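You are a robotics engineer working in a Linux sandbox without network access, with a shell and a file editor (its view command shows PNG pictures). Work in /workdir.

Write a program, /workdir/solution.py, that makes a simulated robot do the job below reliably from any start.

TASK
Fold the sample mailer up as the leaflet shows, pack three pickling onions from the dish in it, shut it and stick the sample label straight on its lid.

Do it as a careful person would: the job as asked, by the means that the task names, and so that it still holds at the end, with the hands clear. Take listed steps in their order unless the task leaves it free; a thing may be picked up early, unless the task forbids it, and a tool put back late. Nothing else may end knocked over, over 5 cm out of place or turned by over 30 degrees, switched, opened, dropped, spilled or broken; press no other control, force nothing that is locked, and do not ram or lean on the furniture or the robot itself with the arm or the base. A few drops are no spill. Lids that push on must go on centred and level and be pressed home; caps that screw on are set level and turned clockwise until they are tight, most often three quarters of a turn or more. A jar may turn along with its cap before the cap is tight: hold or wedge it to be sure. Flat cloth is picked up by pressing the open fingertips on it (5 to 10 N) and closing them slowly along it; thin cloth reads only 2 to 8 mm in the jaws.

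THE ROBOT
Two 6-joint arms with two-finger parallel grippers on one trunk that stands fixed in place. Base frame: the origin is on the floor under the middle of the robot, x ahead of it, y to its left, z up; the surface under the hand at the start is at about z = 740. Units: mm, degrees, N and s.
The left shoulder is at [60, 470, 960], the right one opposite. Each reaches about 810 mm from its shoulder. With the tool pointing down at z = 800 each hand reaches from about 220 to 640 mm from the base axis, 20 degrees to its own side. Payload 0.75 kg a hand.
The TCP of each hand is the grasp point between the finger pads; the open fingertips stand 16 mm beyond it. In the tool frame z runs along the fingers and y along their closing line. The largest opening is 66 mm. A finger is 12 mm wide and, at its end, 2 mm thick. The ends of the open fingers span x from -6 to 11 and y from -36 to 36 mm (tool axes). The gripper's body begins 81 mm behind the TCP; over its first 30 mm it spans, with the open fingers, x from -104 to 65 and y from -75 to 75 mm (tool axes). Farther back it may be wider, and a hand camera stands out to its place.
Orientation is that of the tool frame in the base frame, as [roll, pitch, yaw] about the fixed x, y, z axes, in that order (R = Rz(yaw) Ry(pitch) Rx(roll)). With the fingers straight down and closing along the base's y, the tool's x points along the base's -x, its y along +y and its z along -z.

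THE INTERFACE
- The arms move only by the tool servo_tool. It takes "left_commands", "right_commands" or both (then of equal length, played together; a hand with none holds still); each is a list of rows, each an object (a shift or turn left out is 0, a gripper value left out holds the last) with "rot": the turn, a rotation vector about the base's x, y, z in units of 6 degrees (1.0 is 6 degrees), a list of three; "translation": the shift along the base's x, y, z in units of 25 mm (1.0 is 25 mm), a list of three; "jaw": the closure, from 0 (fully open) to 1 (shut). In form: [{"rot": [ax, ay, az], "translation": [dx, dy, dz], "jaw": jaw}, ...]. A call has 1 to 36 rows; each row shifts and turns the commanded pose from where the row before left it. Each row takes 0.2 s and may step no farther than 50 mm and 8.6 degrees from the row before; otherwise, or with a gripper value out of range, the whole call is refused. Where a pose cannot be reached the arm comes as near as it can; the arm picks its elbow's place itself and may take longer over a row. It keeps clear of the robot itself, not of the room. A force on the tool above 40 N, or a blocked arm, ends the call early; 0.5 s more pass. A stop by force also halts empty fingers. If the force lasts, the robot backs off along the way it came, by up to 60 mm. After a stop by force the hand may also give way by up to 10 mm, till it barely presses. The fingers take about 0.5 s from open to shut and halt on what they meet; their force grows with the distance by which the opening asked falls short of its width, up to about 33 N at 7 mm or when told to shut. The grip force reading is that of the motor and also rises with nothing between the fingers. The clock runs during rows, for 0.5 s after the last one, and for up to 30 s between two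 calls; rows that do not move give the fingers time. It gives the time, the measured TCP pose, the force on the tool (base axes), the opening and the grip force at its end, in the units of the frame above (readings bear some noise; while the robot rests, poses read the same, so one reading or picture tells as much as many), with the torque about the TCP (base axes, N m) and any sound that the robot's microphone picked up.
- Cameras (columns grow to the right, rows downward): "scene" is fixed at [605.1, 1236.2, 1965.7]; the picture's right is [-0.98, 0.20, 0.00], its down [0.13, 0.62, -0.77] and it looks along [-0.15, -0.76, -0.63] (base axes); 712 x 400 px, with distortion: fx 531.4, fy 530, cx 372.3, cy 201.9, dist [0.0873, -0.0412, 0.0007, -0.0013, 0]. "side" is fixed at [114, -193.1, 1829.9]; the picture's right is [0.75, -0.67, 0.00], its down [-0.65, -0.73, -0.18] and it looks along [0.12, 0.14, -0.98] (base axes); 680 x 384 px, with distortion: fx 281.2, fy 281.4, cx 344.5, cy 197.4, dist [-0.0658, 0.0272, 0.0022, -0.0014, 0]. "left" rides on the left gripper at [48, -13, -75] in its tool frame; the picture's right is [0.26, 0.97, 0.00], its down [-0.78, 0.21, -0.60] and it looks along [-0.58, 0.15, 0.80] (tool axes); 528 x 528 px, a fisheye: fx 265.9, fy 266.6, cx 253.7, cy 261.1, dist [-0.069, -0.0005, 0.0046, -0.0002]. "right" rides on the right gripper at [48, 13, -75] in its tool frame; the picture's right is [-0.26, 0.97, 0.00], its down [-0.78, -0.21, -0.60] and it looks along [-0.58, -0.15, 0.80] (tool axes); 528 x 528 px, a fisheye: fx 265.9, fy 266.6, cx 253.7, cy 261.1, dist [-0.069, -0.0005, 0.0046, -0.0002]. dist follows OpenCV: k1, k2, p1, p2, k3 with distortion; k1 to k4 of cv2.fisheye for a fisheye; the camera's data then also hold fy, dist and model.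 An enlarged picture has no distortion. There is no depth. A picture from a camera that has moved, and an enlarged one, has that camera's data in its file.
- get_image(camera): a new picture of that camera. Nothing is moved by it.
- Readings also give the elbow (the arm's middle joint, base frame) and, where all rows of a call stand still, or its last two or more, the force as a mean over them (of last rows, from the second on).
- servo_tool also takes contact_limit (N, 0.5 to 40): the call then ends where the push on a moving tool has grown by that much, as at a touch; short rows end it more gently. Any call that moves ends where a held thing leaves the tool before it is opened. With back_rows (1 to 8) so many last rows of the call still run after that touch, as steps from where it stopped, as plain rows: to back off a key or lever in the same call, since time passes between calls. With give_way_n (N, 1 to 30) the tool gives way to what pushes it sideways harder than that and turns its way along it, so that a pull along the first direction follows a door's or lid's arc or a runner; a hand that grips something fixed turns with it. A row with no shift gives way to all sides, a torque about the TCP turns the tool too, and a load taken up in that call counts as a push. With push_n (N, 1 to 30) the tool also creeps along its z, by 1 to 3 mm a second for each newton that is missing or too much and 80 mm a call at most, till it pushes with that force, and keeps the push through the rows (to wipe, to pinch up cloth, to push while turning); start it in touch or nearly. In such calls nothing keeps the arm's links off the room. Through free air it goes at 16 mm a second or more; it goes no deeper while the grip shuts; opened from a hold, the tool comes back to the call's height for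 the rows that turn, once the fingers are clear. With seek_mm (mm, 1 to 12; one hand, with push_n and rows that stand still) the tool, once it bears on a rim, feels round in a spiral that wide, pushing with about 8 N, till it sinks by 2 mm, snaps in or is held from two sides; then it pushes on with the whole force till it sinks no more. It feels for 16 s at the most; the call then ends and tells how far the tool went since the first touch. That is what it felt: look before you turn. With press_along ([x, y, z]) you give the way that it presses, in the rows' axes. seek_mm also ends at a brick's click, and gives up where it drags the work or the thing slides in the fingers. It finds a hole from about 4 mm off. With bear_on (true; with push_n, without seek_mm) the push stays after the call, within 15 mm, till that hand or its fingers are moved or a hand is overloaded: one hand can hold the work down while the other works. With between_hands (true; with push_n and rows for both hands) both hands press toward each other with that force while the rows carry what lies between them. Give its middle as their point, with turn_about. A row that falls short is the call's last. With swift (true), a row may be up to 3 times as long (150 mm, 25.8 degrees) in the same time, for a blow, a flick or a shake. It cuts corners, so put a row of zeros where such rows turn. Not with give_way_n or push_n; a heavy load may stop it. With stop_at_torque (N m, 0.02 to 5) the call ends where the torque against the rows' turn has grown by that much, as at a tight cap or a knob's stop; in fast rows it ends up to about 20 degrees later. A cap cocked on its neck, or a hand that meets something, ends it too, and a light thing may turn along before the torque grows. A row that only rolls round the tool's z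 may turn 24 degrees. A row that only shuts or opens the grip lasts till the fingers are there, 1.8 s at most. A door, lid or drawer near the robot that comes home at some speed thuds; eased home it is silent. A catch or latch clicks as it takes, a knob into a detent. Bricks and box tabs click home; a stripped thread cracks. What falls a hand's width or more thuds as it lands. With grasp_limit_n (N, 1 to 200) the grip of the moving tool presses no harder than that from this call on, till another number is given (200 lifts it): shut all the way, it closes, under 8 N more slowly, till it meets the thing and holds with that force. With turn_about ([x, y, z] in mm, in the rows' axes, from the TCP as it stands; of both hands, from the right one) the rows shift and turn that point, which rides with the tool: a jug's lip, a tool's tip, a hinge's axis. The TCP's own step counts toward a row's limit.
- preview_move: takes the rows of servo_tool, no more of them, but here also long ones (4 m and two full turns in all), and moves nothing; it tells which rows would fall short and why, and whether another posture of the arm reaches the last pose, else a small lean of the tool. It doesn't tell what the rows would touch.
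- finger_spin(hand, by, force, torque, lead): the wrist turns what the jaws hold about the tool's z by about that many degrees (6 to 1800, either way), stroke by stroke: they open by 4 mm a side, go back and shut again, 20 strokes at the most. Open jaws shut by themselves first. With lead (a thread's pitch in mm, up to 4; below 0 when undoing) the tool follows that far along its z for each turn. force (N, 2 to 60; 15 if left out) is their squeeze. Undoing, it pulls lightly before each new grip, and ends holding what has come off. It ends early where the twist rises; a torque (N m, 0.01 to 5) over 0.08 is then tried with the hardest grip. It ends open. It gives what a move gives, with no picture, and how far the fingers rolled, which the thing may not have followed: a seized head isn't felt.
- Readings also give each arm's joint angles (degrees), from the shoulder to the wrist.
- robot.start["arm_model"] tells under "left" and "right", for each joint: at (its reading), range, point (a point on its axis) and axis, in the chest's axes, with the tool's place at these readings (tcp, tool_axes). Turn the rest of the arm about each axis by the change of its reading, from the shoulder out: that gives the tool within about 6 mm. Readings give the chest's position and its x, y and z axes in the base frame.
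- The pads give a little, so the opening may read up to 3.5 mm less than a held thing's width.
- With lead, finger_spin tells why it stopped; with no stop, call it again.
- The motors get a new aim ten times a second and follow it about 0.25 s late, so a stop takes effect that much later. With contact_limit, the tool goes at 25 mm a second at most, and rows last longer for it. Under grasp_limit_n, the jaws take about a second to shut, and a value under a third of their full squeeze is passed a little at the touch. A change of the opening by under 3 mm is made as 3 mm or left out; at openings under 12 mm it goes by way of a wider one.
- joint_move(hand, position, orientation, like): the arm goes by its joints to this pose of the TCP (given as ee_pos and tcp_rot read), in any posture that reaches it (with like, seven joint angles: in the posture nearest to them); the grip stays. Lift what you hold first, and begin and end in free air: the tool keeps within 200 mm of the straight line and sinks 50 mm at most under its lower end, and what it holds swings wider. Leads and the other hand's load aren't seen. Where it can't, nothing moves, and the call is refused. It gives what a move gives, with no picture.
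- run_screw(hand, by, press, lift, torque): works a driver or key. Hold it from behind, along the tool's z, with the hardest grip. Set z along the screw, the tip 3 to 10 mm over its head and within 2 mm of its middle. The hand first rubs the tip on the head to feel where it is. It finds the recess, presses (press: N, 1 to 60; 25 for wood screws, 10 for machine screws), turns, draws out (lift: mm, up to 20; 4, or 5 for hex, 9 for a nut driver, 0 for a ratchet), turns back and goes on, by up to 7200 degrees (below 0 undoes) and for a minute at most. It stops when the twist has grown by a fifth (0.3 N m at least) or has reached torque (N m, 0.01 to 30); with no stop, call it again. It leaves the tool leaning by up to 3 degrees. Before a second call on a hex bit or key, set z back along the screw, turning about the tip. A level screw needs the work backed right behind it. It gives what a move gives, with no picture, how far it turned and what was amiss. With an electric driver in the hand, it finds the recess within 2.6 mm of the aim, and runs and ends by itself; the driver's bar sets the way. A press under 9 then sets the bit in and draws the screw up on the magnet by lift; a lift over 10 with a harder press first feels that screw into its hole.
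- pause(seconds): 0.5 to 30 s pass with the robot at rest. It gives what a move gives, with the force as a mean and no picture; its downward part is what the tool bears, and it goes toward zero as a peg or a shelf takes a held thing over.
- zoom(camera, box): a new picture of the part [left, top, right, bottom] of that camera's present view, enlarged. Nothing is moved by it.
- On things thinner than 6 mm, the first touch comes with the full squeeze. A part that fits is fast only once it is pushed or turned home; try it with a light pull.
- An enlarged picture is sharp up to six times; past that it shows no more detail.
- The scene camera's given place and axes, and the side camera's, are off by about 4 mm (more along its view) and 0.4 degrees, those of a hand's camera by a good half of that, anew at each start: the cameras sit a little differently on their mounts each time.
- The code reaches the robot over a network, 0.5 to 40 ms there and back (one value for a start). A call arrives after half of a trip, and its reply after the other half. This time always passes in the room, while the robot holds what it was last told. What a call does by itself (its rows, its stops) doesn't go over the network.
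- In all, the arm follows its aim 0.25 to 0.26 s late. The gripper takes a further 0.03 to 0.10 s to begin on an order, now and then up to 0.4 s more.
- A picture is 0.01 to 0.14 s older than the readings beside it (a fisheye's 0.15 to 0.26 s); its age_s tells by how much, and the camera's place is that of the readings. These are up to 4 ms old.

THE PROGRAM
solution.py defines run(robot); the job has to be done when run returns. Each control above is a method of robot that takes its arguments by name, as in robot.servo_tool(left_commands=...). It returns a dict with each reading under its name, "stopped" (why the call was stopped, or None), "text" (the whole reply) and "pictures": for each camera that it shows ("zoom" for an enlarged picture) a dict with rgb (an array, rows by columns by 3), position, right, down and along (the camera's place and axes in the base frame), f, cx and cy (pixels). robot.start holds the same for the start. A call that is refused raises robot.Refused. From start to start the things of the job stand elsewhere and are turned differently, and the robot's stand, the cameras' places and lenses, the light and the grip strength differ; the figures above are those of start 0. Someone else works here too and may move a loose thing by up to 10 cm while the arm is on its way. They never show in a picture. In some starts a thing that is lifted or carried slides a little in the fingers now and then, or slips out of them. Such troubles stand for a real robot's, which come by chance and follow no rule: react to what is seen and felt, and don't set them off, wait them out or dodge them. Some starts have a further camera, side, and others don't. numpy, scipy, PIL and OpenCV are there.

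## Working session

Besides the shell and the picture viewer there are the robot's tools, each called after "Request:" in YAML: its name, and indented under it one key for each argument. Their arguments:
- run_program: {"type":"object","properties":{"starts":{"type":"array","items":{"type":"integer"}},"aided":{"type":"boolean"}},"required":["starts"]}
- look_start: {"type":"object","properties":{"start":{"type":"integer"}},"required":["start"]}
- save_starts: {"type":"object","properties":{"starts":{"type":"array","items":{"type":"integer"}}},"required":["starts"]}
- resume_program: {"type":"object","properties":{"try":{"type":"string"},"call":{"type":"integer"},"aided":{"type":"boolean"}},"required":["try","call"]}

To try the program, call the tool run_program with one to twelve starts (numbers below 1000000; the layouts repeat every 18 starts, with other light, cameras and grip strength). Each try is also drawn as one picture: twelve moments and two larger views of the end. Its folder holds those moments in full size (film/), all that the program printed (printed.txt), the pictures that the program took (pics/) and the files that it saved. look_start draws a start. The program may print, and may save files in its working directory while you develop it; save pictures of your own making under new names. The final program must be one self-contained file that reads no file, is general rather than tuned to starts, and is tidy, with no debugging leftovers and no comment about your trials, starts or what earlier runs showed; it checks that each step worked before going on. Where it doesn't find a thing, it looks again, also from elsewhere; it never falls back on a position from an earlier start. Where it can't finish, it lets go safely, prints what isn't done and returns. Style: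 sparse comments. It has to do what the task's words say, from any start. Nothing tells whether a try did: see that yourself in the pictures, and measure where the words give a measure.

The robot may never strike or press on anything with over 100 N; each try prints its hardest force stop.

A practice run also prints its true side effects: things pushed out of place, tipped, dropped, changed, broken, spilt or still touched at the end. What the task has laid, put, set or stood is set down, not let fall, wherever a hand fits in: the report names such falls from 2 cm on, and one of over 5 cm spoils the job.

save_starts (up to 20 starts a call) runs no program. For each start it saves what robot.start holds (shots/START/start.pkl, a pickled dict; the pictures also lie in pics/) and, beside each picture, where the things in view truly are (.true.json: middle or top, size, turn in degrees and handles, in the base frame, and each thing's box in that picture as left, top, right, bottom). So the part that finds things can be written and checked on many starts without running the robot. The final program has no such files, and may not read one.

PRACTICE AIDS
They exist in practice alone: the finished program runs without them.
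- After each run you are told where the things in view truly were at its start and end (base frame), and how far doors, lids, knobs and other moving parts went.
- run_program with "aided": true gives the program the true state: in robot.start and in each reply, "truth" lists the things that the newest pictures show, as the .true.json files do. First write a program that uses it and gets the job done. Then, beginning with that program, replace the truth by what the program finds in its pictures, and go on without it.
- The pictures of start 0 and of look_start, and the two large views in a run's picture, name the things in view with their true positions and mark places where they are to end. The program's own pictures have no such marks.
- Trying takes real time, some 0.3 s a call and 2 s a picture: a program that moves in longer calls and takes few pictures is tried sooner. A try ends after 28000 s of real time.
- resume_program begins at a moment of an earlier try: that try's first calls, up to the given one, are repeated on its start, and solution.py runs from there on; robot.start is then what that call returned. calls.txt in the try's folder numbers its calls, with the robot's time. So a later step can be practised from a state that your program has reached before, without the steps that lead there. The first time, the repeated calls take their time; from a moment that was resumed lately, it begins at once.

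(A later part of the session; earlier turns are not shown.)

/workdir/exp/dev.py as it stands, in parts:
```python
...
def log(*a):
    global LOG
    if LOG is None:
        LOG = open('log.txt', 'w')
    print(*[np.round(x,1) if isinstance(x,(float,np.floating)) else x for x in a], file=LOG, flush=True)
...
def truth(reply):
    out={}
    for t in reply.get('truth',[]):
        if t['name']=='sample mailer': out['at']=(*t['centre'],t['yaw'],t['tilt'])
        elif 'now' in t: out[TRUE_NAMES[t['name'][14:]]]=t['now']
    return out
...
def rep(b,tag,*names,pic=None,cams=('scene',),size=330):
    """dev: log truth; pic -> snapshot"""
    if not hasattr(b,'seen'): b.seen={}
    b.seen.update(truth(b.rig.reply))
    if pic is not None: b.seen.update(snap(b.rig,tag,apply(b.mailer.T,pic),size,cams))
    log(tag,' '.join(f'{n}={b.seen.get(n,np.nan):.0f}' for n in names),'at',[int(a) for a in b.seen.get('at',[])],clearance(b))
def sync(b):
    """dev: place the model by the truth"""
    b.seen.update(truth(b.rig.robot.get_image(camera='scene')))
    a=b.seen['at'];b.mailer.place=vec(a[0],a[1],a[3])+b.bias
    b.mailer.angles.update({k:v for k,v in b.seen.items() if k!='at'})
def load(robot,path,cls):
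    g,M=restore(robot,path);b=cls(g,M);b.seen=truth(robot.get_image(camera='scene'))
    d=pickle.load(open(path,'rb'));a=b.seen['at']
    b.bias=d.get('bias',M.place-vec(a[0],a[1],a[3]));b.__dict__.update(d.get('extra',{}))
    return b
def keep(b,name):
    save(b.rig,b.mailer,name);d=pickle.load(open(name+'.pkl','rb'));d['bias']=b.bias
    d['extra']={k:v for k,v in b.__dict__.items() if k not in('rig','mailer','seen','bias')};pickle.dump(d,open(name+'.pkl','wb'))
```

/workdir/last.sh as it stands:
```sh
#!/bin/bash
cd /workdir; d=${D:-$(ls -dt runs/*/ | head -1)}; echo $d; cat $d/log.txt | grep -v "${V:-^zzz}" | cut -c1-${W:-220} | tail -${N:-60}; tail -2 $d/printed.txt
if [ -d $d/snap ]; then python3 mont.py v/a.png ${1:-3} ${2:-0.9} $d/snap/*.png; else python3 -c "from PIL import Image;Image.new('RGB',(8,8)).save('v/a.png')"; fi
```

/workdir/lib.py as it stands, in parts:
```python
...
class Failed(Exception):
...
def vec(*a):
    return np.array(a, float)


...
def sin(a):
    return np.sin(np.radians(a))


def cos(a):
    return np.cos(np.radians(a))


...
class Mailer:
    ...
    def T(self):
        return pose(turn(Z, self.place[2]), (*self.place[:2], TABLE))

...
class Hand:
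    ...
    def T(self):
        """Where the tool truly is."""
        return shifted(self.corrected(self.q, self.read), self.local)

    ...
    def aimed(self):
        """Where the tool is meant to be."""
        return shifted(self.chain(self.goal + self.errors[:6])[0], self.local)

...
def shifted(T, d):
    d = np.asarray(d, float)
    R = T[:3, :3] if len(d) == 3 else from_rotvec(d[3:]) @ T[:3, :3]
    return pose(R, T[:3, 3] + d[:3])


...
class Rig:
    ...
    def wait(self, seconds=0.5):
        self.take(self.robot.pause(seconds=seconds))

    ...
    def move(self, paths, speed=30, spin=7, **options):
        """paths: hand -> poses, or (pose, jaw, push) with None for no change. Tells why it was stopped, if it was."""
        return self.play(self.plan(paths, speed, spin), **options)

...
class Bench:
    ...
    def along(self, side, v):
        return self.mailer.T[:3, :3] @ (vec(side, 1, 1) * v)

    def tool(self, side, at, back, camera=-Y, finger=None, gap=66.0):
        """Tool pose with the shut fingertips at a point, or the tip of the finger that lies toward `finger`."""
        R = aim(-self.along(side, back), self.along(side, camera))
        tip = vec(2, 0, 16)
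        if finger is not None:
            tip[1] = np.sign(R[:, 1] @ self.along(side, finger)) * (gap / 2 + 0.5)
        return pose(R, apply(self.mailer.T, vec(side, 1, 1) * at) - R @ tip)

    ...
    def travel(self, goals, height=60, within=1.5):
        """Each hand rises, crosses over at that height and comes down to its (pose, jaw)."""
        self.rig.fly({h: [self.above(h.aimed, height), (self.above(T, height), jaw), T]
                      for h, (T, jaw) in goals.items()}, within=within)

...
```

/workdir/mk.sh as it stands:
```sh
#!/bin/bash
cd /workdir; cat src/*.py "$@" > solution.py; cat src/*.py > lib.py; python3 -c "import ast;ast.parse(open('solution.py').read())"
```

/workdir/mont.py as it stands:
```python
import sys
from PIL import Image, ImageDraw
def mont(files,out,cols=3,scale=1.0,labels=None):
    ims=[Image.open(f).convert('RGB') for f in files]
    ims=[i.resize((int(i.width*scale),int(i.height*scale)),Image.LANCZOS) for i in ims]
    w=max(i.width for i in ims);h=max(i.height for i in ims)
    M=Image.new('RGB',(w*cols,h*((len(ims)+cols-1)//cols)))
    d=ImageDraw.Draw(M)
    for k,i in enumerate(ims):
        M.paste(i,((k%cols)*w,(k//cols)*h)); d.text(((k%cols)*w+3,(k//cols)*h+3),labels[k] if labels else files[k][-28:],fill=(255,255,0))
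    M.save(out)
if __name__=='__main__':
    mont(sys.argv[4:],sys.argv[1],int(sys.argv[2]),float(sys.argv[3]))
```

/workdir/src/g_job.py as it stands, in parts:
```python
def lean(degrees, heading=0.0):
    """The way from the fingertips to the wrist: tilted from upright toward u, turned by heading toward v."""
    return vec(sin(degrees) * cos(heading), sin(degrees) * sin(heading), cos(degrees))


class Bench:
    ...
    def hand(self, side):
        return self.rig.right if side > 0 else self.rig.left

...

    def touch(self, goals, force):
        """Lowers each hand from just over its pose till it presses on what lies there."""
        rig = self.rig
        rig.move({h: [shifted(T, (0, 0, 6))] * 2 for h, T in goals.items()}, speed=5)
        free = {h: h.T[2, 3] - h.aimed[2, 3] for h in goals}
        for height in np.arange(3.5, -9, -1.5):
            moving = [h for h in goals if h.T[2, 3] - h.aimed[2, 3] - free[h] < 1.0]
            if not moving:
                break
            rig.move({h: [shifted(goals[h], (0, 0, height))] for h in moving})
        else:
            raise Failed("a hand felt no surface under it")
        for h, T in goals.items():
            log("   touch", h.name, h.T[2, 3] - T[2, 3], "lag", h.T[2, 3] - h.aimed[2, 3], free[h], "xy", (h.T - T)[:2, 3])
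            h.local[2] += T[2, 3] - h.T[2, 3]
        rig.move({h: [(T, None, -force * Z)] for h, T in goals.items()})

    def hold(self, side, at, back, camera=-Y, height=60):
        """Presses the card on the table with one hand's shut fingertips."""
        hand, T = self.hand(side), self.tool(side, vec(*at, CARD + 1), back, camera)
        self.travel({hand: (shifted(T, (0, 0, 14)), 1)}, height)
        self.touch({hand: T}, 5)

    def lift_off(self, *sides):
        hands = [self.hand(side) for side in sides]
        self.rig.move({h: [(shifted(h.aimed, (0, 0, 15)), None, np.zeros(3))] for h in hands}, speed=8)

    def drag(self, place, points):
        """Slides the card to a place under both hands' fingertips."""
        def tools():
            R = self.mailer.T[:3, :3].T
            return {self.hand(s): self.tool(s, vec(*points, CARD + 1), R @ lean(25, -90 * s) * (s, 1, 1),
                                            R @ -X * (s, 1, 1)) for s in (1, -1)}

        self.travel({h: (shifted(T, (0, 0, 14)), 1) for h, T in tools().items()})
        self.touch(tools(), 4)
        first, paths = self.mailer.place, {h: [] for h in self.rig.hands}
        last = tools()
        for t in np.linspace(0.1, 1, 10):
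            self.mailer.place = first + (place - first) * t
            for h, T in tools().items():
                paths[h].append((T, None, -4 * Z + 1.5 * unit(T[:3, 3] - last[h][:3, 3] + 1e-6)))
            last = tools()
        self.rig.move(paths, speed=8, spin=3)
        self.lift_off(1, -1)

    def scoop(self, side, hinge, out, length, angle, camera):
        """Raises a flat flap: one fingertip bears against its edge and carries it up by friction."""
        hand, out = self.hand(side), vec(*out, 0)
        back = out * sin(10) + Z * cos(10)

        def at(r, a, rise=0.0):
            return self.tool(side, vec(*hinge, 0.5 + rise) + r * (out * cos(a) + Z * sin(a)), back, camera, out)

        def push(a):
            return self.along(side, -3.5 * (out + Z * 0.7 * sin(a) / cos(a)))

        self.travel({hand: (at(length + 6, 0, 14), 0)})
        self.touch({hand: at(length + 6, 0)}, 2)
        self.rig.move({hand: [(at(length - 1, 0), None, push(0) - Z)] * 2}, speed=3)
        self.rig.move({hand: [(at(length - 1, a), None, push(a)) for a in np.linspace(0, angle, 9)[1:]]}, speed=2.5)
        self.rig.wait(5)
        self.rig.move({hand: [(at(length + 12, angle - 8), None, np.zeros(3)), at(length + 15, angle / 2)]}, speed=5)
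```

Request:
resume_program:
  try: "018_start7"
  call: 21
  aided: true

```text
start 7: the program ran to its end; ended at 94 s after 59 calls; force stops 0; side effects: ship box is still touched; ship box lid is still touched; ship box right dust is still touched; ship box left dust is still touched; picture: runs/026_start7/film.png
truly, at the start (base frame, mm): sample mailer middle [338.0, -23.0, 741.0], turned -60.0 degrees; pickling onion middle [272.0, 278.0, 764.0], turned -90.0 degrees; sample mailer inside top [341.0, -21.0, 743.0], turned -60.0 degrees; pickling onion middle [348.0, 272.0, 765.0], turned -90.0 degrees; pickling onion middle [424.0, 277.0, 763.0], turned -90.0 degrees; sample label middle [338.0, -425.0, 815.0], turned -69.0 degrees; sample mailer front wall middle [261.0, -67.0, 741.0], turned to 0.0 degrees (shut 90.0, open 0.0); sample mailer right outer wall middle [403.0, -136.0, 741.0], turned to -0.0 degrees (shut 90.0, open 0.0); sample mailer right front ear middle [322.0, -170.0, 741.0], turned to -0.0 degrees (shut 90.0, open 0.0); dish middle [348.0, 277.0, 749.0], turned -90.0 degrees; sample mailer right wall top middle [421.0, -167.0, 741.0], turned to 0.0 degrees (shut 90.0, open 0.0); sample mailer left back ear middle [353.0, 125.0, 741.0], turned to 0.0 degrees (shut 90.0, open 0.0); sample mailer left lid wing middle [435.0, 162.0, 741.0], turned to 0.0 degrees (shut 90.0, open 0.0); sample mailer back wall middle [415.0, 22.0, 741.0], turned to -0.0 degrees (shut 90.0, open 0.0); sample mailer right back ear middle [473.0, -83.0, 741.0], turned to 0.0 degrees (shut 90.0, open 0.0); sample mailer right inner wall middle [439.0, -198.0, 741.0], turned to 0.0 degrees (shut 90.0, open 0.0)
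truly, at the end (base frame, mm): sample mailer middle [280.0, -37.0, 742.0], turned -87.0 degrees; pickling onion middle [272.0, 278.0, 764.0], turned -90.0 degrees; sample mailer inside top [284.0, -37.0, 743.0], turned -87.0 degrees; pickling onion middle [348.0, 272.0, 765.0], turned -90.0 degrees; pickling onion middle [424.0, 277.0, 763.0], turned -90.0 degrees; sample label middle [338.0, -425.0, 815.0], turned -69.0 degrees; sample mailer right lid wing middle [380.0, -142.0, 856.0], turned to 11.8 degrees (shut 90.0, open 0.0); sample mailer left outer wall middle [273.0, 94.0, 742.0], turned to 0.1 degrees (shut 90.0, open 0.0); sample mailer right back ear middle [355.0, -153.0, 770.0], turned to 0.0 degrees (shut 90.0, open 0.0); sample mailer left back ear middle [341.0, 87.0, 770.0], turned to 0.0 degrees (shut 90.0, open 0.0); sample mailer back wall middle [349.0, -33.0, 772.0], turned to 67.6 degrees (shut 90.0, open 0.0); sample mailer left wall top middle [270.0, 129.0, 742.0], turned to -0.0 degrees (shut 90.0, open 0.0); sample mailer left front ear middle [186.0, 77.0, 742.0], turned to 0.1 degrees (shut 90.0, open 0.0); sample mailer front wall middle [192.0, -42.0, 742.0], turned to 0.0 degrees (shut 90.0, open 0.0); sample mailer lid middle [378.0, -31.0, 854.0], turned to 4.3 degrees (shut 90.0, open 0.0); sample mailer right outer wall middle [288.0, -168.0, 742.0], turned to -0.0 degrees (shut 90.0, open 0.0)
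truly, parts that move: sample mailer front wall turns from 90 (shut) to 0 (open) degrees: 0 at the start, 0 to 0 on the way, 0 at the end; sample mailer right outer wall turns from 90 (shut) to 0 (open) degrees: -0 at the start, -0 to -0 on the way, -0 at the end; sample mailer right front ear turns from 90 (shut) to 0 (open) degrees: -0 at the start, -0 to -0 on the way, -0 at the end; sample mailer right wall top turns from 90 (shut) to 0 (open) degrees: 0 at the start, 0 to 0 on the way, 0 at the end; sample mailer left back ear turns from 90 (shut) to 0 (open) degrees: 0 at the start, 0 to 0 on the way, 0 at the end; sample mailer left lid wing turns from 90 (shut) to 0 (open) degrees: 0 at the start, 0 to 0.1 on the way, 0.1 at the end; sample mailer back wall turns from 90 (shut) to 0 (open) degrees: -0 at the start, -0 to 67.6 on the way, 67.6 at the end; sample mailer right back ear turns from 90 (shut) to 0 (open) degrees: 0 at the start, 0 to 0 on the way, 0 at the end
```

```bash
cd /workdir; ./last.sh 3 0.6
```

```text
runs/026_start7/
[ 3.7 -0.5 -0.1]
   touch right 1.5 lag 2.5 0.5 xy [-0.3  0.3]
   touch left -0.3 lag 2.2 0.6 xy [ 0.1 -2.2]
drag  at [294, -37, 742, -81, 0] 
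   touch left 0.3 lag 2.8 0.9 xy [ 1.2 -0.6]
hold  at [294, -37, 742, -81, 0] 
   touch right 0.6 lag 1.6 0.3 xy [0.4 1.8]
scoop wingR=5 lid=0 at [294, -37, 742, -81, 0] 
   touch left 3.4 lag 1.4 -0.4 xy [0.6 0.6]
hold  at [292, -36, 741, -80, 0] 
saved s1 t 78.3
before wingR=5 at [292, -36, 741, -80, 0] 
under wingR=13 lid=0 back=2 at [293, -35, 741, -80, 0] 
a12 wingR=24 backearR=0 lid=3 back=6 at [294, -35, 741, -79, 0] 
a25 wingR=28 backearR=0 lid=8 back=15 at [295, -34, 741, -79, 0] 
a45 wingR=23 backearR=0 lid=9 back=36 at [294, -34, 741, -79, 0] 
a70 wingR=13 backearR=0 lid=7 back=60 at [291, -35, 741, -81, 0] l:lump-wingL -2
a95 wingR=12 backearR=0 lid=4 back=68 at [280, -37, 742, -87, 0] l:lump-wingL -8
```

View /workdir/v/a.png

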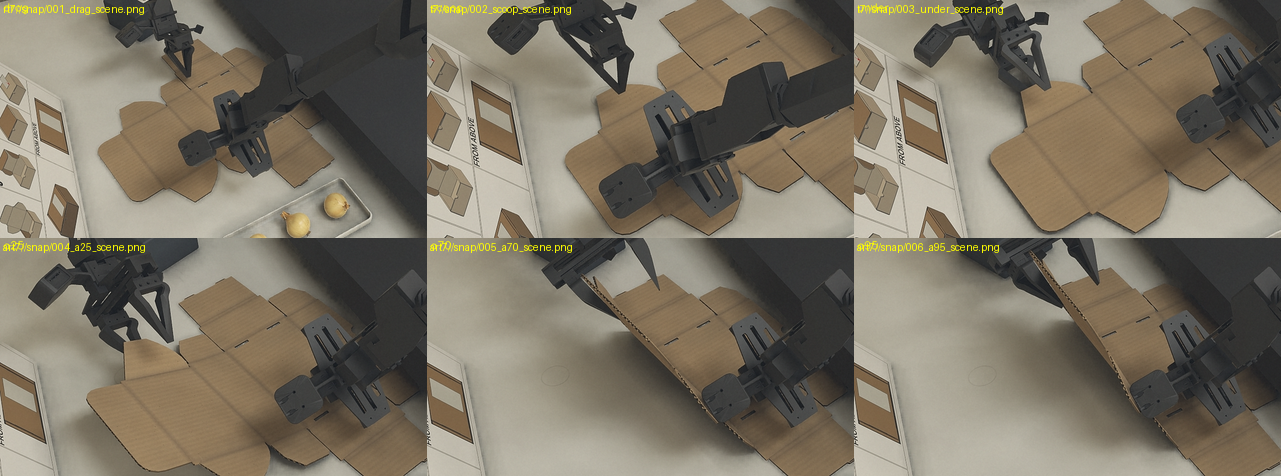

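```bash
cd /workdir; head -3 runs/026_start7/calls.txt; tail -3 runs/026_start7/calls.txt
python3 - <<'E'
p='src/g_job.py';s=open(p).read()
s=s.replace('''        self.rig.move(paths, speed=8, spin=3)
''','''        self.rig.move(paths, speed=8, spin=3)
        for _ in range(3):
            log('  drag err',[(h.T-T)[:3,3] for h,T in last.items()],truth(self.rig.reply).get('at'))
            self.rig.move({h: [shifted(h.aimed, 0.8 * (T - h.T)[:3, 3] * (1, 1, 0))] * 2 for h, T in last.items()}, speed=5)
        log('  drag err',[(h.T-T)[:3,3] for h,T in last.items()],truth(self.rig.reply).get('at'))
''')
s=s.replace('''        self.rig.move({hand: [(at(length - 1, a), None, push(a)) for a in np.linspace(0, angle, 9)[1:]]}, speed=2.5)
''','''        for a in np.linspace(0, angle, 9):
            self.rig.move({hand: [(at(length - 1, a), None, push(a))]}, speed=2.5)
            log('  a',a,self.mailer.T[:3,:3].T@(hand.T-hand.aimed)[:3,3],truth(self.rig.reply).get('wingR'),truth(self.rig.reply).get('lid'))
''')
open(p,'w').write(s)
E
cat > exp/e8.py <<'E'

def run(robot):
    b=load(robot,'/workdir/runs/018_start7/s0.pkl',Bench);g=b.rig;L,R=g.hands
    b.drag(vec(280,-30,-90),(112,88));rep(b,'drag');sync(b)
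    b.hold(-1,(30,180),lean(35));rep(b,'hold',pic=(90,180,0))
    keep(b,'s1')
    b.scoop(1,(87.3,187),(1,0),55.2,48,-Y);rep(b,'scoop','wingR','lid',pic=(50,180,30))
E
./mk.sh exp/dev.py exp/e8.py
```

```text
1 2.6 s servo_tool
2 2.6 s get_image
3 2.6 s get_image
78 91.5 s zoom
79 93.8 s servo_tool
80 93.8 s zoom
```

Request:
resume_program:
  try: "018_start7"
  call: 21
  aided: true

```text
start 7: the program ran to its end; ended at 78 s after 51 calls; force stops 0; side effects: ship box lid is still touched; picture: runs/027_start7/film.png
truly, at the start (base frame, mm): sample mailer middle [338.0, -23.0, 741.0], turned -60.0 degrees; pickling onion middle [272.0, 278.0, 764.0], turned -90.0 degrees; sample mailer inside top [341.0, -21.0, 743.0], turned -60.0 degrees; pickling onion middle [348.0, 272.0, 765.0], turned -90.0 degrees; pickling onion middle [424.0, 277.0, 763.0], turned -90.0 degrees; sample label middle [338.0, -425.0, 815.0], turned -69.0 degrees; sample mailer front wall middle [261.0, -67.0, 741.0], turned to 0.0 degrees (shut 90.0, open 0.0); sample mailer right outer wall middle [403.0, -136.0, 741.0], turned to -0.0 degrees (shut 90.0, open 0.0); sample mailer right front ear middle [322.0, -170.0, 741.0], turned to -0.0 degrees (shut 90.0, open 0.0); dish middle [348.0, 277.0, 749.0], turned -90.0 degrees; sample mailer right wall top middle [421.0, -167.0, 741.0], turned to 0.0 degrees (shut 90.0, open 0.0); sample mailer left back ear middle [353.0, 125.0, 741.0], turned to 0.0 degrees (shut 90.0, open 0.0); sample mailer left lid wing middle [435.0, 162.0, 741.0], turned to 0.0 degrees (shut 90.0, open 0.0); sample mailer back wall middle [415.0, 22.0, 741.0], turned to -0.0 degrees (shut 90.0, open 0.0); sample mailer right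 back ear middle [473.0, -83.0, 741.0], turned to 0.0 degrees (shut 90.0, open 0.0); sample mailer right inner wall middle [439.0, -198.0, 741.0], turned to 0.0 degrees (shut 90.0, open 0.0)
truly, at the end (base frame, mm): sample mailer middle [289.0, -34.0, 742.0], turned -76.0 degrees; pickling onion middle [272.0, 278.0, 764.0], turned -90.0 degrees; sample mailer inside top [293.0, -33.0, 743.0], turned -76.0 degrees; pickling onion middle [348.0, 272.0, 765.0], turned -90.0 degrees; pickling onion middle [424.0, 277.0, 763.0], turned -90.0 degrees; sample label middle [338.0, -425.0, 815.0], turned -69.0 degrees; sample mailer lid middle [461.0, 8.0, 741.0], turned to 0.0 degrees (shut 90.0, open 0.0); sample mailer right lid wing middle [487.0, -100.0, 741.0], turned to 0.0 degrees (shut 90.0, open 0.0); sample mailer left lid wing middle [434.0, 116.0, 742.0], turned to 0.0 degrees (shut 90.0, open 0.0); sample mailer tuck flap middle [542.0, 28.0, 741.0], turned to 0.0 degrees (shut 90.0, open 0.0); sample mailer back wall middle [376.0, -13.0, 741.0], turned to -0.0 degrees (shut 90.0, open 0.0); sample mailer right back ear middle [403.0, -130.0, 742.0], turned to 0.0 degrees (shut 90.0, open 0.0); sample mailer left back ear middle [346.0, 103.0, 742.0], turned to 0.0 degrees (shut 90.0, open 0.0); sample mailer right outer wall middle [321.0, -161.0, 742.0], turned to -0.0 degrees (shut 90.0, open 0.0); sample mailer right wall top middle [329.0, -196.0, 742.0], turned to 0.1 degrees (shut 90.0, open 0.0); sample mailer left outer wall middle [258.0, 93.0, 742.0], turned to 0.0 degrees (shut 90.0, open 0.0)
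truly, parts that move: sample mailer front wall turns from 90 (shut) to 0 (open) degrees: 0 at the start, 0 to 0 on the way, 0 at the end; sample mailer right outer wall turns from 90 (shut) to 0 (open) degrees: -0 at the start, -0 to -0 on the way, -0 at the end; sample mailer right front ear turns from 90 (shut) to 0 (open) degrees: -0 at the start, -0 to -0 on the way, -0 at the end; sample mailer right wall top turns from 90 (shut) to 0 (open) degrees: 0 at the start, 0 to 0.1 on the way, 0.1 at the end; sample mailer left back ear turns from 90 (shut) to 0 (open) degrees: 0 at the start, 0 to 0 on the way, 0 at the end; sample mailer left lid wing turns from 90 (shut) to 0 (open) degrees: 0 at the start, 0 to 0 on the way, 0 at the end; sample mailer back wall turns from 90 (shut) to 0 (open) degrees: -0 at the start, -0 to -0 on the way, -0 at the end; sample mailer right back ear turns from 90 (shut) to 0 (open) degrees: 0 at the start, -0.1 to 0 on the way, 0 at the end
```

```bash
cd /workdir; ./last.sh 3 0.6
```

```text
runs/027_start7/
   touch right 1.5 lag 1.0 -0.4 xy [-1.9 -0.5]
   touch left 4.8 lag 2.8 0.7 xy [ 3.6 -2.4]
  drag err [array([-1.4, -2.4, -0.2]), array([-4.2, -2.1, -2.6])] (288.0, -36.0, 741.0, -77.0, 0)
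  drag err [array([-1.9, -1.2, -0.5]), array([-2.5, -0.8, -3.1])] (288.0, -35.0, 742.0, -77.0, 0)
  drag err [array([-1.3, -0.1, -0.4]), array([-0. , -0.7, -2. ])] (288.0, -34.0, 742.0, -77.0, 0)
  drag err [array([-0.9,  0.7, -0.6]), array([ 0.7, -0.3, -2.1])] (288.0, -34.0, 742.0, -77.0, 0)
drag  at [289, -34, 742, -77, 0] 
   touch left 0.8 lag 0.3 -0.9 xy [ 0.2 -1.4]
hold  at [288, -34, 742, -77, 0] 
saved s1 t 47.2
   touch right 0.8 lag 3.3 2.1 xy [1.4 0. ]
  a 0.0 [-2.8 -3.3  0.6] 0.8 0.0
  a 6.0 [-3.3 -1.5  0.5] 6.4 0.0
  a 12.0 [-2.9 -1.5 -1.6] 10.3 0.0
  a 18.0 [-15.6  -8.3   0.1] 0.0 0.0
  a 24.0 [-13.3  -8.8  -0.2] 0.0 0.0
  a 30.0 [-12.4  -9.   -2. ] 0.0 0.0
  a 36.0 [-13.7  -9.3  -2.2] 0.0 0.0
  a 42.0 [-12.2  -9.7  -2.3] 0.0 0.0
  a 48.0 [-12.8 -11.   -3.8] 0.0 0.0
scoop wingR=0 lid=0 at [289, -34, 742, -76, 0] 
```

```bash
cd /workdir; cat >> last.sh <<'E'
grep -h '^saved' $d/log.txt | while read a n b t; do echo "$n -> call $(grep " $t s " $d/calls.txt | tail -1)"; done
E
./last.sh | tail -1
cat > exp/e9.py <<'E'

def run(robot):
    b=load(robot,'/workdir/runs/027_start7/s1.pkl',Bench);g=b.rig;L,R=g.hands
    out=vec(1,0,0);hand=R;length=55.2
    first=True
    for tilt,F in ((10,1),(10,2),(10,3.5),(0,1),(0,2),(0,3.5),(-8,2),(20,2),(35,2)):
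        back = out * sin(tilt) + Z * cos(tilt)
        def at(r, a, rise=0.0):
            return b.tool(1, vec(87.3,187, 0.5 + rise) + r * (out * cos(a) + Z * sin(a)), back, -Y, out)
        push=lambda a:b.along(1, -F * out)
        b.travel({hand: (at(length + 6, 0, 14), 0)},height=30)
        g.move({hand:[at(length+6,0,4),at(length+6,0,-3)]},speed=3)
        z=(hand.T-at(length+6,0))[2,3]
        g.move({hand: [(at(length - 1, 0,-1), None, push(0) - Z)] * 2}, speed=3)
        off=lambda:b.mailer.T[:3,:3].T@(hand.T-hand.aimed)[:3,3]
        o0=off();w0=truth(g.reply).get('wingR')
        g.move({hand: [(at(length - 1, 14), None, push(14))]}, speed=5)
        o1=off();ws=[truth(g.reply).get('wingR')]
        for t in (0.5,0.5,1,2,4): g.wait(t);ws.append(truth(g.reply).get('wingR'))
        log(tilt,F,'z',z,o0,w0,o1,ws)
        g.move({hand:[(at(length+10,14),None,np.zeros(3))]},speed=6)
    rep(b,'end','wingR')
E
./mk.sh exp/dev.py exp/e9.py
```

```text
s1 -> call 46 47.2 s servo_tool
```

Request:
resume_program:
  try: "027_start7"
  call: 46
  aided: true

```text
start 7: the program crashed; ended at 168 s after 76 calls; force stops 0; side effects: ship box lid is still touched; ship box right dust is still touched; picture: runs/028_start7/film.png
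truly, at the start (base frame, mm): sample mailer middle [338.0, -23.0, 741.0], turned -60.0 degrees; pickling onion middle [272.0, 278.0, 764.0], turned -90.0 degrees; sample mailer inside top [341.0, -21.0, 743.0], turned -60.0 degrees; pickling onion middle [348.0, 272.0, 765.0], turned -90.0 degrees; pickling onion middle [424.0, 277.0, 763.0], turned -90.0 degrees; sample label middle [338.0, -425.0, 815.0], turned -69.0 degrees; sample mailer front wall middle [261.0, -67.0, 741.0], turned to 0.0 degrees (shut 90.0, open 0.0); sample mailer right outer wall middle [403.0, -136.0, 741.0], turned to -0.0 degrees (shut 90.0, open 0.0); sample mailer right front ear middle [322.0, -170.0, 741.0], turned to -0.0 degrees (shut 90.0, open 0.0); dish middle [348.0, 277.0, 749.0], turned -90.0 degrees; sample mailer right wall top middle [421.0, -167.0, 741.0], turned to 0.0 degrees (shut 90.0, open 0.0); sample mailer left back ear middle [353.0, 125.0, 741.0], turned to 0.0 degrees (shut 90.0, open 0.0); sample mailer left lid wing middle [435.0, 162.0, 741.0], turned to 0.0 degrees (shut 90.0, open 0.0); sample mailer back wall middle [415.0, 22.0, 741.0], turned to -0.0 degrees (shut 90.0, open 0.0); sample mailer right back ear middle [473.0, -83.0, 741.0], turned to 0.0 degrees (shut 90.0, open 0.0); sample mailer right inner wall middle [439.0, -198.0, 741.0], turned to 0.0 degrees (shut 90.0, open 0.0)
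truly, at the end (base frame, mm): sample mailer middle [294.0, -36.0, 742.0], turned -74.0 degrees; pickling onion middle [272.0, 278.0, 764.0], turned -90.0 degrees; sample mailer inside top [298.0, -35.0, 743.0], turned -74.0 degrees; pickling onion middle [348.0, 272.0, 765.0], turned -90.0 degrees; pickling onion middle [424.0, 277.0, 763.0], turned -90.0 degrees; sample label middle [338.0, -425.0, 815.0], turned -69.0 degrees; sample mailer right lid wing middle [494.0, -96.0, 745.0], turned to 8.6 degrees (shut 90.0, open 0.0); sample mailer lid middle [464.0, 11.0, 741.0], turned to 0.0 degrees (shut 90.0, open 0.0); sample mailer left lid wing middle [434.0, 118.0, 742.0], turned to 0.1 degrees (shut 90.0, open 0.0); sample mailer tuck flap middle [544.0, 34.0, 741.0], turned to 0.1 degrees (shut 90.0, open 0.0); sample mailer right back ear middle [411.0, -128.0, 742.0], turned to 0.1 degrees (shut 90.0, open 0.0); sample mailer back wall middle [380.0, -12.0, 741.0], turned to -0.1 degrees (shut 90.0, open 0.0); sample mailer left back ear middle [346.0, 103.0, 742.0], turned to 0.0 degrees (shut 90.0, open 0.0); sample mailer right outer wall middle [329.0, -163.0, 741.0], turned to 0.0 degrees (shut 90.0, open 0.0); sample mailer right wall top middle [339.0, -197.0, 742.0], turned to 0.1 degrees (shut 90.0, open 0.0); sample mailer right inner wall middle [348.0, -231.0, 742.0], turned to -0.0 degrees (shut 90.0, open 0.0)
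truly, parts that move: sample mailer front wall turns from 90 (shut) to 0 (open) degrees: 0 at the start, 0 to 0 on the way, 0 at the end; sample mailer right outer wall turns from 90 (shut) to 0 (open) degrees: -0 at the start, -0 to -0 on the way, 0 at the end; sample mailer right front ear turns from 90 (shut) to 0 (open) degrees: -0 at the start, -0 to -0 on the way, -0 at the end; sample mailer right wall top turns from 90 (shut) to 0 (open) degrees: 0 at the start, 0 to 0.1 on the way, 0.1 at the end; sample mailer left back ear turns from 90 (shut) to 0 (open) degrees: 0 at the start, 0 to 0 on the way, 0 at the end; sample mailer left lid wing turns from 90 (shut) to 0 (open) degrees: 0 at the start, 0 to 0.1 on the way, 0.1 at the end; sample mailer back wall turns from 90 (shut) to 0 (open) degrees: -0 at the start, -0.1 to -0 on the way, -0.1 at the end; sample mailer right back ear turns from 90 (shut) to 0 (open) degrees: 0 at the start, -0.1 to 0.1 on the way, 0.1 at the end
Traceback (most recent call last):
  File "solution.py", line 915, in run
    g.move({hand: [(at(length - 1, 0,-1), None, push(0) - Z)] * 2}, speed=3)
    ~~~~~~^^^^^^^^^^^^^^^^^^^^^^^^^^^^^^^^^^^^^^^^^^^^^^^^^^^^^^^^^^^^^^^^^^
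  File "solution.py", line 658, in move
    return self.play(self.plan(paths, speed, spin), **options)
                     ~~~~~~~~~^^^^^^^^^^^^^^^^^^^^
  File "solution.py", line 628, in plan
    raise OutOfReach(f"the {hand.name} hand can't reach {np.round(target[:3, 3])} ({np.round(q[hand])})")
<run_path>.OutOfReach: the right hand can't reach [501. -98. 752.] ([43. 67. 37. -7. 80. 31.])
```

```bash
cd /workdir; ./last.sh 3 0.6
```

```text
runs/028_start7/
10 1 z 1.0 [6.4 1.5 1.7] 0.0 [-2.5 -2.8  2.4] [1.2, 1.2, 1.2, 1.2, 1.2, 1.2]
10 2 z 0.9 [6.8 2.1 1.7] 1.2 [-2.6 -3.4 -3.3] [10.9, 11.5, 12.0, 12.8, 13.9, 15.6]
10 3.5 z 0.5 [-0.9 -0.1  1.6] 0.6 [-3.3 -1.   0.1] [13.8, 15.2, 15.6, 16.1, 16.9, 18.3]
0 1 z 3.3 [5.1 2.6 4. ] 3.9 [-3.  -2.   1.2] [6.7, 6.7, 6.7, 6.7, 6.7, 6.7]
0 2 z 3.0 [2.9 2.2 3.7] 6.7 [-5.4 -2.5  0.8] [6.1, 6.1, 6.1, 6.1, 6.1, 6.1]
0 3.5 z 2.7 [-4.4  2.1  3.5] 5.6 [-5.5  1.1  3.3] [19.6, 19.7, 20.0, 20.5, 21.2, 22.4]
    raise OutOfReach(f"the {hand.name} hand can't reach {np.round(target[:3, 3])} ({np.round(q[hand])})")
<run_path>.OutOfReach: the right hand can't reach [501. -98. 752.] ([43. 67. 37. -7. 80. 31.])
```

```bash
cd /workdir
python3 - <<'E'
p='src/g_job.py';s=open(p).read()
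a=s.index('    def touch(');b=s.index('    def hold(')
s=s[:a]+'''    def touch(self, goals, force):
        """Lowers each hand from just over its pose till it presses on what lies there."""
        rig = self.rig
        rig.move({h: [shifted(T, (0, 0, 7))] * 2 for h, T in goals.items()}, speed=5)
        free = {h: np.clip(h.T[2, 3] - h.aimed[2, 3], -1, 1) for h in goals}
        for height in np.arange(1, -13, -2):
            moving = [h for h in goals if h.T[2, 3] - h.aimed[2, 3] - free[h] < 2.6]
            if not moving:
                break
            rig.move({h: [shifted(goals[h], (0, 0, height))] for h in moving}, speed=3)
        else:
            raise Failed("a hand felt no surface under it")
        for h, T in goals.items():
            log("   touch", h.name, h.T[2, 3] - T[2, 3], "lag", h.T[2, 3] - h.aimed[2, 3], free[h], "xy", (h.T - T)[:2, 3], h.force)
            h.local[2] += T[2, 3] - h.T[2, 3]
        rig.move({h: [(T, None, -force * Z)] for h, T in goals.items()})

'''+s[b:]
s=s.replace("self.touch({hand: T}, 5)","self.touch({hand: T}, 8)").replace("self.touch(tools(), 4)","self.touch(tools(), 9)").replace("-4 * Z + 1.5 * unit","-9 * Z + 3 * unit")
a=s.index('        for _ in range(3):\n            log(');b=s.index("        log('  drag err',[(h.T-T)[:3,3] for h,T in last.items()],truth(self.rig.reply).get('at'))\n        self.lift_off")
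s=s[:a]+s[b:]
a=s.index('        def push(a):')
s=s[:a]+'''        def push(a):
            return self.along(side, -2.0 * (out + Z * 0.5 * sin(a) / cos(a)))

        self.travel({hand: (at(length + 5, 0, 14), 0)})
        self.touch({hand: at(length + 5, 0)}, 4)
        self.rig.move({hand: [(at(length - 2, 0, -2), None, push(0))]}, speed=4)
        self.rig.move({hand: [at(length - 2, 0, 2)]}, speed=0.35)
        log('  seat',self.mailer.T[:3,:3].T@(hand.T-hand.aimed)[:3,3],{k:v for k,v in truth(self.rig.reply).items() if k!='at' and abs(v)>.3})
        self.rig.move({hand: [(at(length - 2, a), None, push(a)) for a in np.linspace(0, angle, 9)[1:]]}, speed=3)
        self.rig.wait(4)
        log('  top',self.mailer.T[:3,:3].T@(hand.T-hand.aimed)[:3,3],{k:v for k,v in truth(self.rig.reply).items() if k!='at' and abs(v)>.3})
        self.rig.move({hand: [(at(length + 12, angle - 8), None, np.zeros(3)), at(length + 15, angle / 2)]}, speed=5)
'''
open(p,'w').write(s)
E
cat > exp/e8.py <<'E'

def run(robot):
    b=load(robot,'/workdir/runs/018_start7/s0.pkl',Bench);g=b.rig;L,R=g.hands
    b.drag(vec(284,-30,-90),(112,88));rep(b,'drag');sync(b)
    b.hold(-1,(30,180),lean(35));rep(b,'hold',pic=(90,180,0))
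    keep(b,'s1')
    b.scoop(1,(87.3,187),(1,0),55.2,36,-Y);rep(b,'scoop','wingR','lid')
    b.lift_off(-1);sync(b)
    b.hold(-1,(84,-28),lean(44));rep(b,'hold')
    keep(b,'s2')
    def T(a,r,u,roll,tilt=58,yaw=0):
        return b.tool(1,vec(u,56.5+r*cos(a)+2*sin(a),1.5+r*sin(a)-2*cos(a)),lean(tilt,yaw),vec(0,-cos(roll),-sin(roll)),vec(0,sin(roll),-cos(roll)))
    b.travel({R:(T(3,130,160,0),0)});rep(b,'before','wingR')
    g.move({R:[T(1,130,150,0),T(1,130,130,0),T(4,130,110,0)]},speed=6);rep(b,'under','wingR','lid','back')
    for k in ((12,128,95,10),(25,120,82,25),(45,105,80,45,58,5),(70,95,80,70,58,10),(95,90,80,90,58,12)):
        g.move({R:[T(*k)]},speed=6,spin=4);rep(b,f'a{k[0]}','wingR','backearR','lid','back',pic=(50,100,60) if k[0] in (25,95) else None)
    g.move({R:[T(70,95,80,70,58,10),T(45,100,80,45,58,5)]},speed=8);rep(b,'back','lid','back')
    b.lift_off(-1);rep(b,'off','lid','back');sync(b)
    b.hold(-1,(180,0),lean(25));rep(b,'hold','back')
    keep(b,'s3')
    for k in ((70,95,80,70,58,10),(95,88,80,90,58,12),(120,84,80,100,58,12),(140,84,80,100,58,12)):
        g.move({R:[T(*k)]},speed=6,spin=4);rep(b,f'a{k[0]}','wingR','backearR','lid','back',pic=(50,0,60) if k[0] in (140,) else None)
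    g.wait(10)
    g.move({R:[T(120,84,80,100,58,12),T(95,88,80,90,58,12),T(75,95,80,80,58,10)]},speed=8);g.move({R:[T(70,110,170,80,58,10)]},speed=12);rep(b,'rest','wingR','backearR','lid','back',pic=(50,50,60))
    b.lift_off(-1);sync(b);keep(b,'s4')
E
./mk.sh exp/dev.py exp/e8.py; python3 dry.py | grep -v nan
```

```text
   ! right step 16 q6 min 33.0
   ! left step 19 q6 min 27.0
  drag err [array([0., 0., 0.]), array([-0.,  0., -0.])] None
drag  at [] 
hold  at [] 
  seat [0. 0. 0.] {}
  top [ 0. -0.  0.] {}
hold  at [] 
   ! left step 16 q6 min 23.0
```

Request:
resume_program:
  try: "018_start7"
  call: 21
  aided: true

```text
start 7: the program crashed; ended at 76 s after 44 calls; force stops 0; side effects: ship box is still touched; picture: runs/029_start7/film.png
truly, at the start (base frame, mm): sample mailer middle [338.0, -23.0, 741.0], turned -60.0 degrees; pickling onion middle [272.0, 278.0, 764.0], turned -90.0 degrees; sample mailer inside top [341.0, -21.0, 743.0], turned -60.0 degrees; pickling onion middle [348.0, 272.0, 765.0], turned -90.0 degrees; pickling onion middle [424.0, 277.0, 763.0], turned -90.0 degrees; sample label middle [338.0, -425.0, 815.0], turned -69.0 degrees; sample mailer front wall middle [261.0, -67.0, 741.0], turned to 0.0 degrees (shut 90.0, open 0.0); sample mailer right outer wall middle [403.0, -136.0, 741.0], turned to -0.0 degrees (shut 90.0, open 0.0); sample mailer right front ear middle [322.0, -170.0, 741.0], turned to -0.0 degrees (shut 90.0, open 0.0); dish middle [348.0, 277.0, 749.0], turned -90.0 degrees; sample mailer right wall top middle [421.0, -167.0, 741.0], turned to 0.0 degrees (shut 90.0, open 0.0); sample mailer left back ear middle [353.0, 125.0, 741.0], turned to 0.0 degrees (shut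 90.0, open 0.0); sample mailer left lid wing middle [435.0, 162.0, 741.0], turned to 0.0 degrees (shut 90.0, open 0.0); sample mailer back wall middle [415.0, 22.0, 741.0], turned to -0.0 degrees (shut 90.0, open 0.0); sample mailer right back ear middle [473.0, -83.0, 741.0], turned to 0.0 degrees (shut 90.0, open 0.0); sample mailer right inner wall middle [439.0, -198.0, 741.0], turned to 0.0 degrees (shut 90.0, open 0.0)
truly, at the end (base frame, mm): sample mailer middle [291.0, -32.0, 741.0], turned -84.0 degrees; pickling onion middle [272.0, 278.0, 764.0], turned -90.0 degrees; sample mailer inside top [295.0, -32.0, 743.0], turned -84.0 degrees; pickling onion middle [348.0, 272.0, 765.0], turned -90.0 degrees; pickling onion middle [424.0, 277.0, 763.0], turned -90.0 degrees; sample label middle [338.0, -425.0, 815.0], turned -69.0 degrees; sample mailer left outer wall middle [278.0, 98.0, 742.0], turned to 0.0 degrees (shut 90.0, open 0.0); sample mailer right lid wing middle [479.0, -124.0, 742.0], turned to 0.3 degrees (shut 90.0, open 0.0); sample mailer left front ear middle [192.0, 78.0, 742.0], turned to 0.0 degrees (shut 90.0, open 0.0); sample mailer left wall top middle [274.0, 134.0, 742.0], turned to -0.0 degrees (shut 90.0, open 0.0); sample mailer right back ear middle [391.0, -142.0, 741.0], turned to 0.0 degrees (shut 90.0, open 0.0); sample mailer left inner wall middle [270.0, 169.0, 742.0], turned to -0.0 degrees (shut 90.0, open 0.0); sample mailer front wall middle [203.0, -41.0, 741.0], turned to 0.0 degrees (shut 90.0, open 0.0); sample mailer left back ear middle [366.0, 96.0, 742.0], turned to 0.0 degrees (shut 90.0, open 0.0); sample mailer lid middle [467.0, -14.0, 741.0], turned to -0.0 degrees (shut 90.0, open 0.0); sample mailer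 back wall middle [380.0, -23.0, 741.0], turned to 0.0 degrees (shut 90.0, open 0.0)
truly, parts that move: sample mailer front wall turns from 90 (shut) to 0 (open) degrees: 0 at the start, 0 to 0 on the way, 0 at the end; sample mailer right outer wall turns from 90 (shut) to 0 (open) degrees: -0 at the start, -0 to -0 on the way, 0 at the end; sample mailer right front ear turns from 90 (shut) to 0 (open) degrees: -0 at the start, -0 to -0 on the way, -0 at the end; sample mailer right wall top turns from 90 (shut) to 0 (open) degrees: 0 at the start, 0 to 0 on the way, -0 at the end; sample mailer left back ear turns from 90 (shut) to 0 (open) degrees: 0 at the start, 0 to 0 on the way, 0 at the end; sample mailer left lid wing turns from 90 (shut) to 0 (open) degrees: 0 at the start, 0 to 0.1 on the way, 0.1 at the end; sample mailer back wall turns from 90 (shut) to 0 (open) degrees: -0 at the start, -0 to -0 on the way, 0 at the end; sample mailer right back ear turns from 90 (shut) to 0 (open) degrees: 0 at the start, -0.1 to 0 on the way, 0 at the end
Traceback (most recent call last):
  File "solution.py", line 908, in run
    b.hold(-1,(84,-28),lean(44));rep(b,'hold')
    ~~~~~~^^^^^^^^^^^^^^^^^^^^^^
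  File "solution.py", line 733, in hold
    self.touch({hand: T}, 8)
    ~~~~~~~~~~^^^^^^^^^^^^^^
  File "solution.py", line 723, in touch
    raise Failed("a hand felt no surface under it")
<run_path>.Failed: a hand felt no surface under it
```

```bash
cd /workdir; ./last.sh 3 0.6
```

```text
runs/029_start7/
   touch right 1.5 lag 2.5 -1.0 xy [0.3 0.8] [-0.4  0.   5.4]
   touch left -0.5 lag 4.5 1.0 xy [-0.1 -1.5] [-4.8  5.   8.3]
  drag err [array([ 1.2, -2.8, -0.3]), array([2. , 1.9, 0.2])] (293.0, -32.0, 742.0, -84.0, 0)
drag  at [291, -32, 741, -85, 0] 
   touch left 11.5 lag 4.5 1.0 xy [ 2.7 -1.2] [-1.2  2.   3.1]
hold  at [291, -32, 742, -85, 0] 
saved s1 t 42.9
   touch right 1.1 lag 4.1 1.0 xy [2.1 1.7] [-2.7 -1.9  5.9]
  seat [-2.5 -0.3  1.7] {'wingR': 4.5}
  top [-6.7 -3.8  3.7] {}
scoop wingR=0 lid=0 at [292, -32, 742, -84, 0] 
    raise Failed("a hand felt no surface under it")
<run_path>.Failed: a hand felt no surface under it
s1 -> call 41 42.9 s zoom
```

View /workdir/v/a.png

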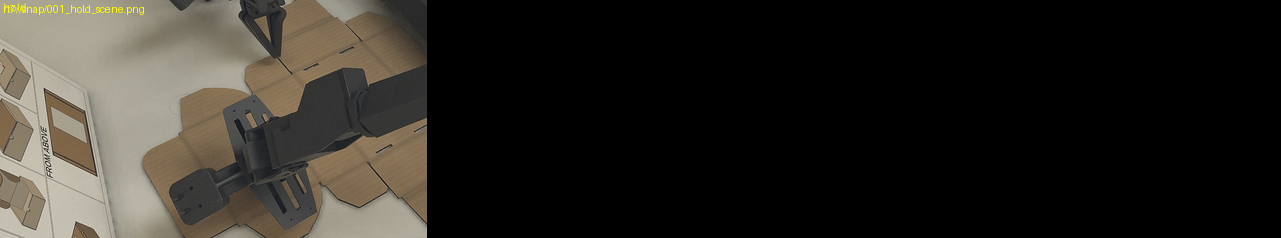

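```bash
cd /workdir; python3 - <<'E'
p='src/g_job.py';s=open(p).read()
a=s.index('    def touch(');b=s.index('    def hold(')
s=s[:a]+'''    def touch(self, goals, force):
        """Lowers each hand from over its pose till it presses on what lies there."""
        rig = self.rig
        rig.move({h: [shifted(T, (0, 0, 6))] * 2 for h, T in goals.items()}, speed=6)
        free = {h: h.T[2, 3] - h.aimed[2, 3] for h in goals}
        heights = {h: [6 + free[h]] for h in goals}
        moving = list(goals)
        for height in np.arange(1.5, -14, -2):
            rig.move({h: [shifted(goals[h], (0, 0, height - free[h]))] for h in moving}, speed=3)
            for h in moving:
                heights[h].append(h.T[2, 3] - goals[h][2, 3])
            moving = [h for h in moving if heights[h][-1] < height + 2.6 or heights[h][-2] > heights[h][-1] + 0.7]
            if not moving:
                break
        else:
            raise Failed("a hand felt no surface under it")
        for h, T in goals.items():
            log("   touch", h.name, np.array(heights[h]), "xy", (h.T - T)[:2, 3], h.force)
            h.local[2] -= heights[h][-1]
        rig.move({h: [(shifted(T, (0, 0, -free[h])), None, -force * Z)] for h, T in goals.items()})

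'''+s[b:]
s=s.replace("shifted(T, (0, 0, 14))","shifted(T, (0, 0, 22))").replace("at(length + 5, 0, 14)","at(length + 5, 0, 22)").replace("paths, speed=8, spin=3","paths, speed=16, spin=5").replace("np.linspace(0.1, 1, 10)","np.linspace(0.2, 1, 5)")
s=s.replace("angle, camera):","angle, camera, F=2.0, speed=3):").replace("-2.0 * (out + Z * 0.5","-F * (out + Z * 0.5").replace("9)[1:]]}, speed=3)","4)[1:]]}, speed=speed)").replace("        self.rig.wait(4)\n","")
open(p,'w').write(s)
E
cat > exp/e8.py <<'E'

def run(robot):
    b=load(robot,'/workdir/runs/018_start7/s0.pkl',Bench);g=b.rig;L,R=g.hands
    b.drag(vec(255,-36,-95),(112,88));rep(b,'drag');sync(b)
    keep(b,'s1')
    trial(b,2.6,5)
def trial(b,F,speed):
    for s in (1,-1):
        S='R' if s>0 else 'L'
        for name,hold,hinge,length,ang in (('wing',(30,180),(87.3,187),55.2,36),('backear',(40,85),(95,83),52,36),('outer',(20,10),(98.3,0),136,24)):
            b.travel({b.hand(s):(b.tool(s,vec(150,60,70),lean(10)),0)})
            b.hold(-s,hold,lean(35))
            b.scoop(s,hinge,(1,0),length,ang,-Y,F,speed);rep(b,name+S,name+S)
            b.lift_off(-s);sync(b)
E
./mk.sh exp/dev.py exp/e8.py; python3 dry.py | grep  'FAIL\|!'
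```

```text
   ! right step 16 q6 min 33.0
   ! left step 19 q6 min 27.0
   ! right step 15 q6 min 27.0
```

Request:
resume_program:
  try: "018_start7"
  call: 21
  aided: true

```text
start 7: the program ran to its end; ended at 222 s after 171 calls; force stops 0; side effects: none; picture: runs/030_start7/film.png
truly, at the start (base frame, mm): sample mailer middle [338.0, -23.0, 741.0], turned -60.0 degrees; pickling onion middle [272.0, 278.0, 764.0], turned -90.0 degrees; sample mailer inside top [341.0, -21.0, 743.0], turned -60.0 degrees; pickling onion middle [348.0, 272.0, 765.0], turned -90.0 degrees; pickling onion middle [424.0, 277.0, 763.0], turned -90.0 degrees; sample label middle [338.0, -425.0, 815.0], turned -69.0 degrees; sample mailer front wall middle [261.0, -67.0, 741.0], turned to 0.0 degrees (shut 90.0, open 0.0); sample mailer right outer wall middle [403.0, -136.0, 741.0], turned to -0.0 degrees (shut 90.0, open 0.0); sample mailer right front ear middle [322.0, -170.0, 741.0], turned to -0.0 degrees (shut 90.0, open 0.0); dish middle [348.0, 277.0, 749.0], turned -90.0 degrees; sample mailer right wall top middle [421.0, -167.0, 741.0], turned to 0.0 degrees (shut 90.0, open 0.0); sample mailer left back ear middle [353.0, 125.0, 741.0], turned to 0.0 degrees (shut 90.0, open 0.0); sample mailer left lid wing middle [435.0, 162.0, 741.0], turned to 0.0 degrees (shut 90.0, open 0.0); sample mailer back wall middle [415.0, 22.0, 741.0], turned to -0.0 degrees (shut 90.0, open 0.0); sample mailer right back ear middle [473.0, -83.0, 741.0], turned to 0.0 degrees (shut 90.0, open 0.0); sample mailer right inner wall middle [439.0, -198.0, 741.0], turned to 0.0 degrees (shut 90.0, open 0.0)
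truly, at the end (base frame, mm): sample mailer middle [269.0, -43.0, 741.0], turned -86.0 degrees; pickling onion middle [272.0, 278.0, 764.0], turned -90.0 degrees; sample mailer inside top [273.0, -43.0, 743.0], turned -86.0 degrees; pickling onion middle [348.0, 272.0, 765.0], turned -90.0 degrees; pickling onion middle [424.0, 277.0, 763.0], turned -90.0 degrees; sample label middle [338.0, -425.0, 815.0], turned -69.0 degrees; sample mailer left inner wall middle [255.0, 158.0, 742.0], turned to 0.3 degrees (shut 90.0, open 0.0); sample mailer left wall top middle [257.0, 123.0, 742.0], turned to 0.3 degrees (shut 90.0, open 0.0); sample mailer back wall middle [358.0, -37.0, 741.0], turned to 0.0 degrees (shut 90.0, open 0.0); sample mailer left outer wall middle [260.0, 87.0, 742.0], turned to 0.0 degrees (shut 90.0, open 0.0); sample mailer right outer wall middle [278.0, -174.0, 742.0], turned to 0.0 degrees (shut 90.0, open 0.0); sample mailer front wall middle [180.0, -49.0, 742.0], turned to 0.1 degrees (shut 90.0, open 0.0); sample mailer right back ear middle [364.0, -157.0, 742.0], turned to 1.1 degrees (shut 90.0, open 0.0); sample mailer right front ear middle [189.0, -169.0, 742.0], turned to 0.0 degrees (shut 90.0, open 0.0); sample mailer left back ear middle [348.0, 82.0, 746.0], turned to 11.1 degrees (shut 90.0, open 0.0); sample mailer right wall top middle [280.0, -210.0, 742.0], turned to -0.0 degrees (shut 90.0, open 0.0)
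truly, parts that move: sample mailer front wall turns from 90 (shut) to 0 (open) degrees: 0 at the start, 0 to 0.1 on the way, 0.1 at the end; sample mailer right outer wall turns from 90 (shut) to 0 (open) degrees: -0 at the start, -0 to 0.2 on the way, 0 at the end; sample mailer right front ear turns from 90 (shut) to 0 (open) degrees: -0 at the start, -0 to -0 on the way, 0 at the end; sample mailer right wall top turns from 90 (shut) to 0 (open) degrees: 0 at the start, 0 to 0.3 on the way, -0 at the end; sample mailer left back ear turns from 90 (shut) to 0 (open) degrees: 0 at the start, 0 to 33.7 on the way, 11.1 at the end; sample mailer left lid wing turns from 90 (shut) to 0 (open) degrees: 0 at the start, 0 to 1.8 on the way, 0 at the end; sample mailer back wall turns from 90 (shut) to 0 (open) degrees: -0 at the start, -0 to -0 on the way, 0 at the end; sample mailer right back ear turns from 90 (shut) to 0 (open) degrees: 0 at the start, -0.1 to 1.6 on the way, 1.1 at the end
```

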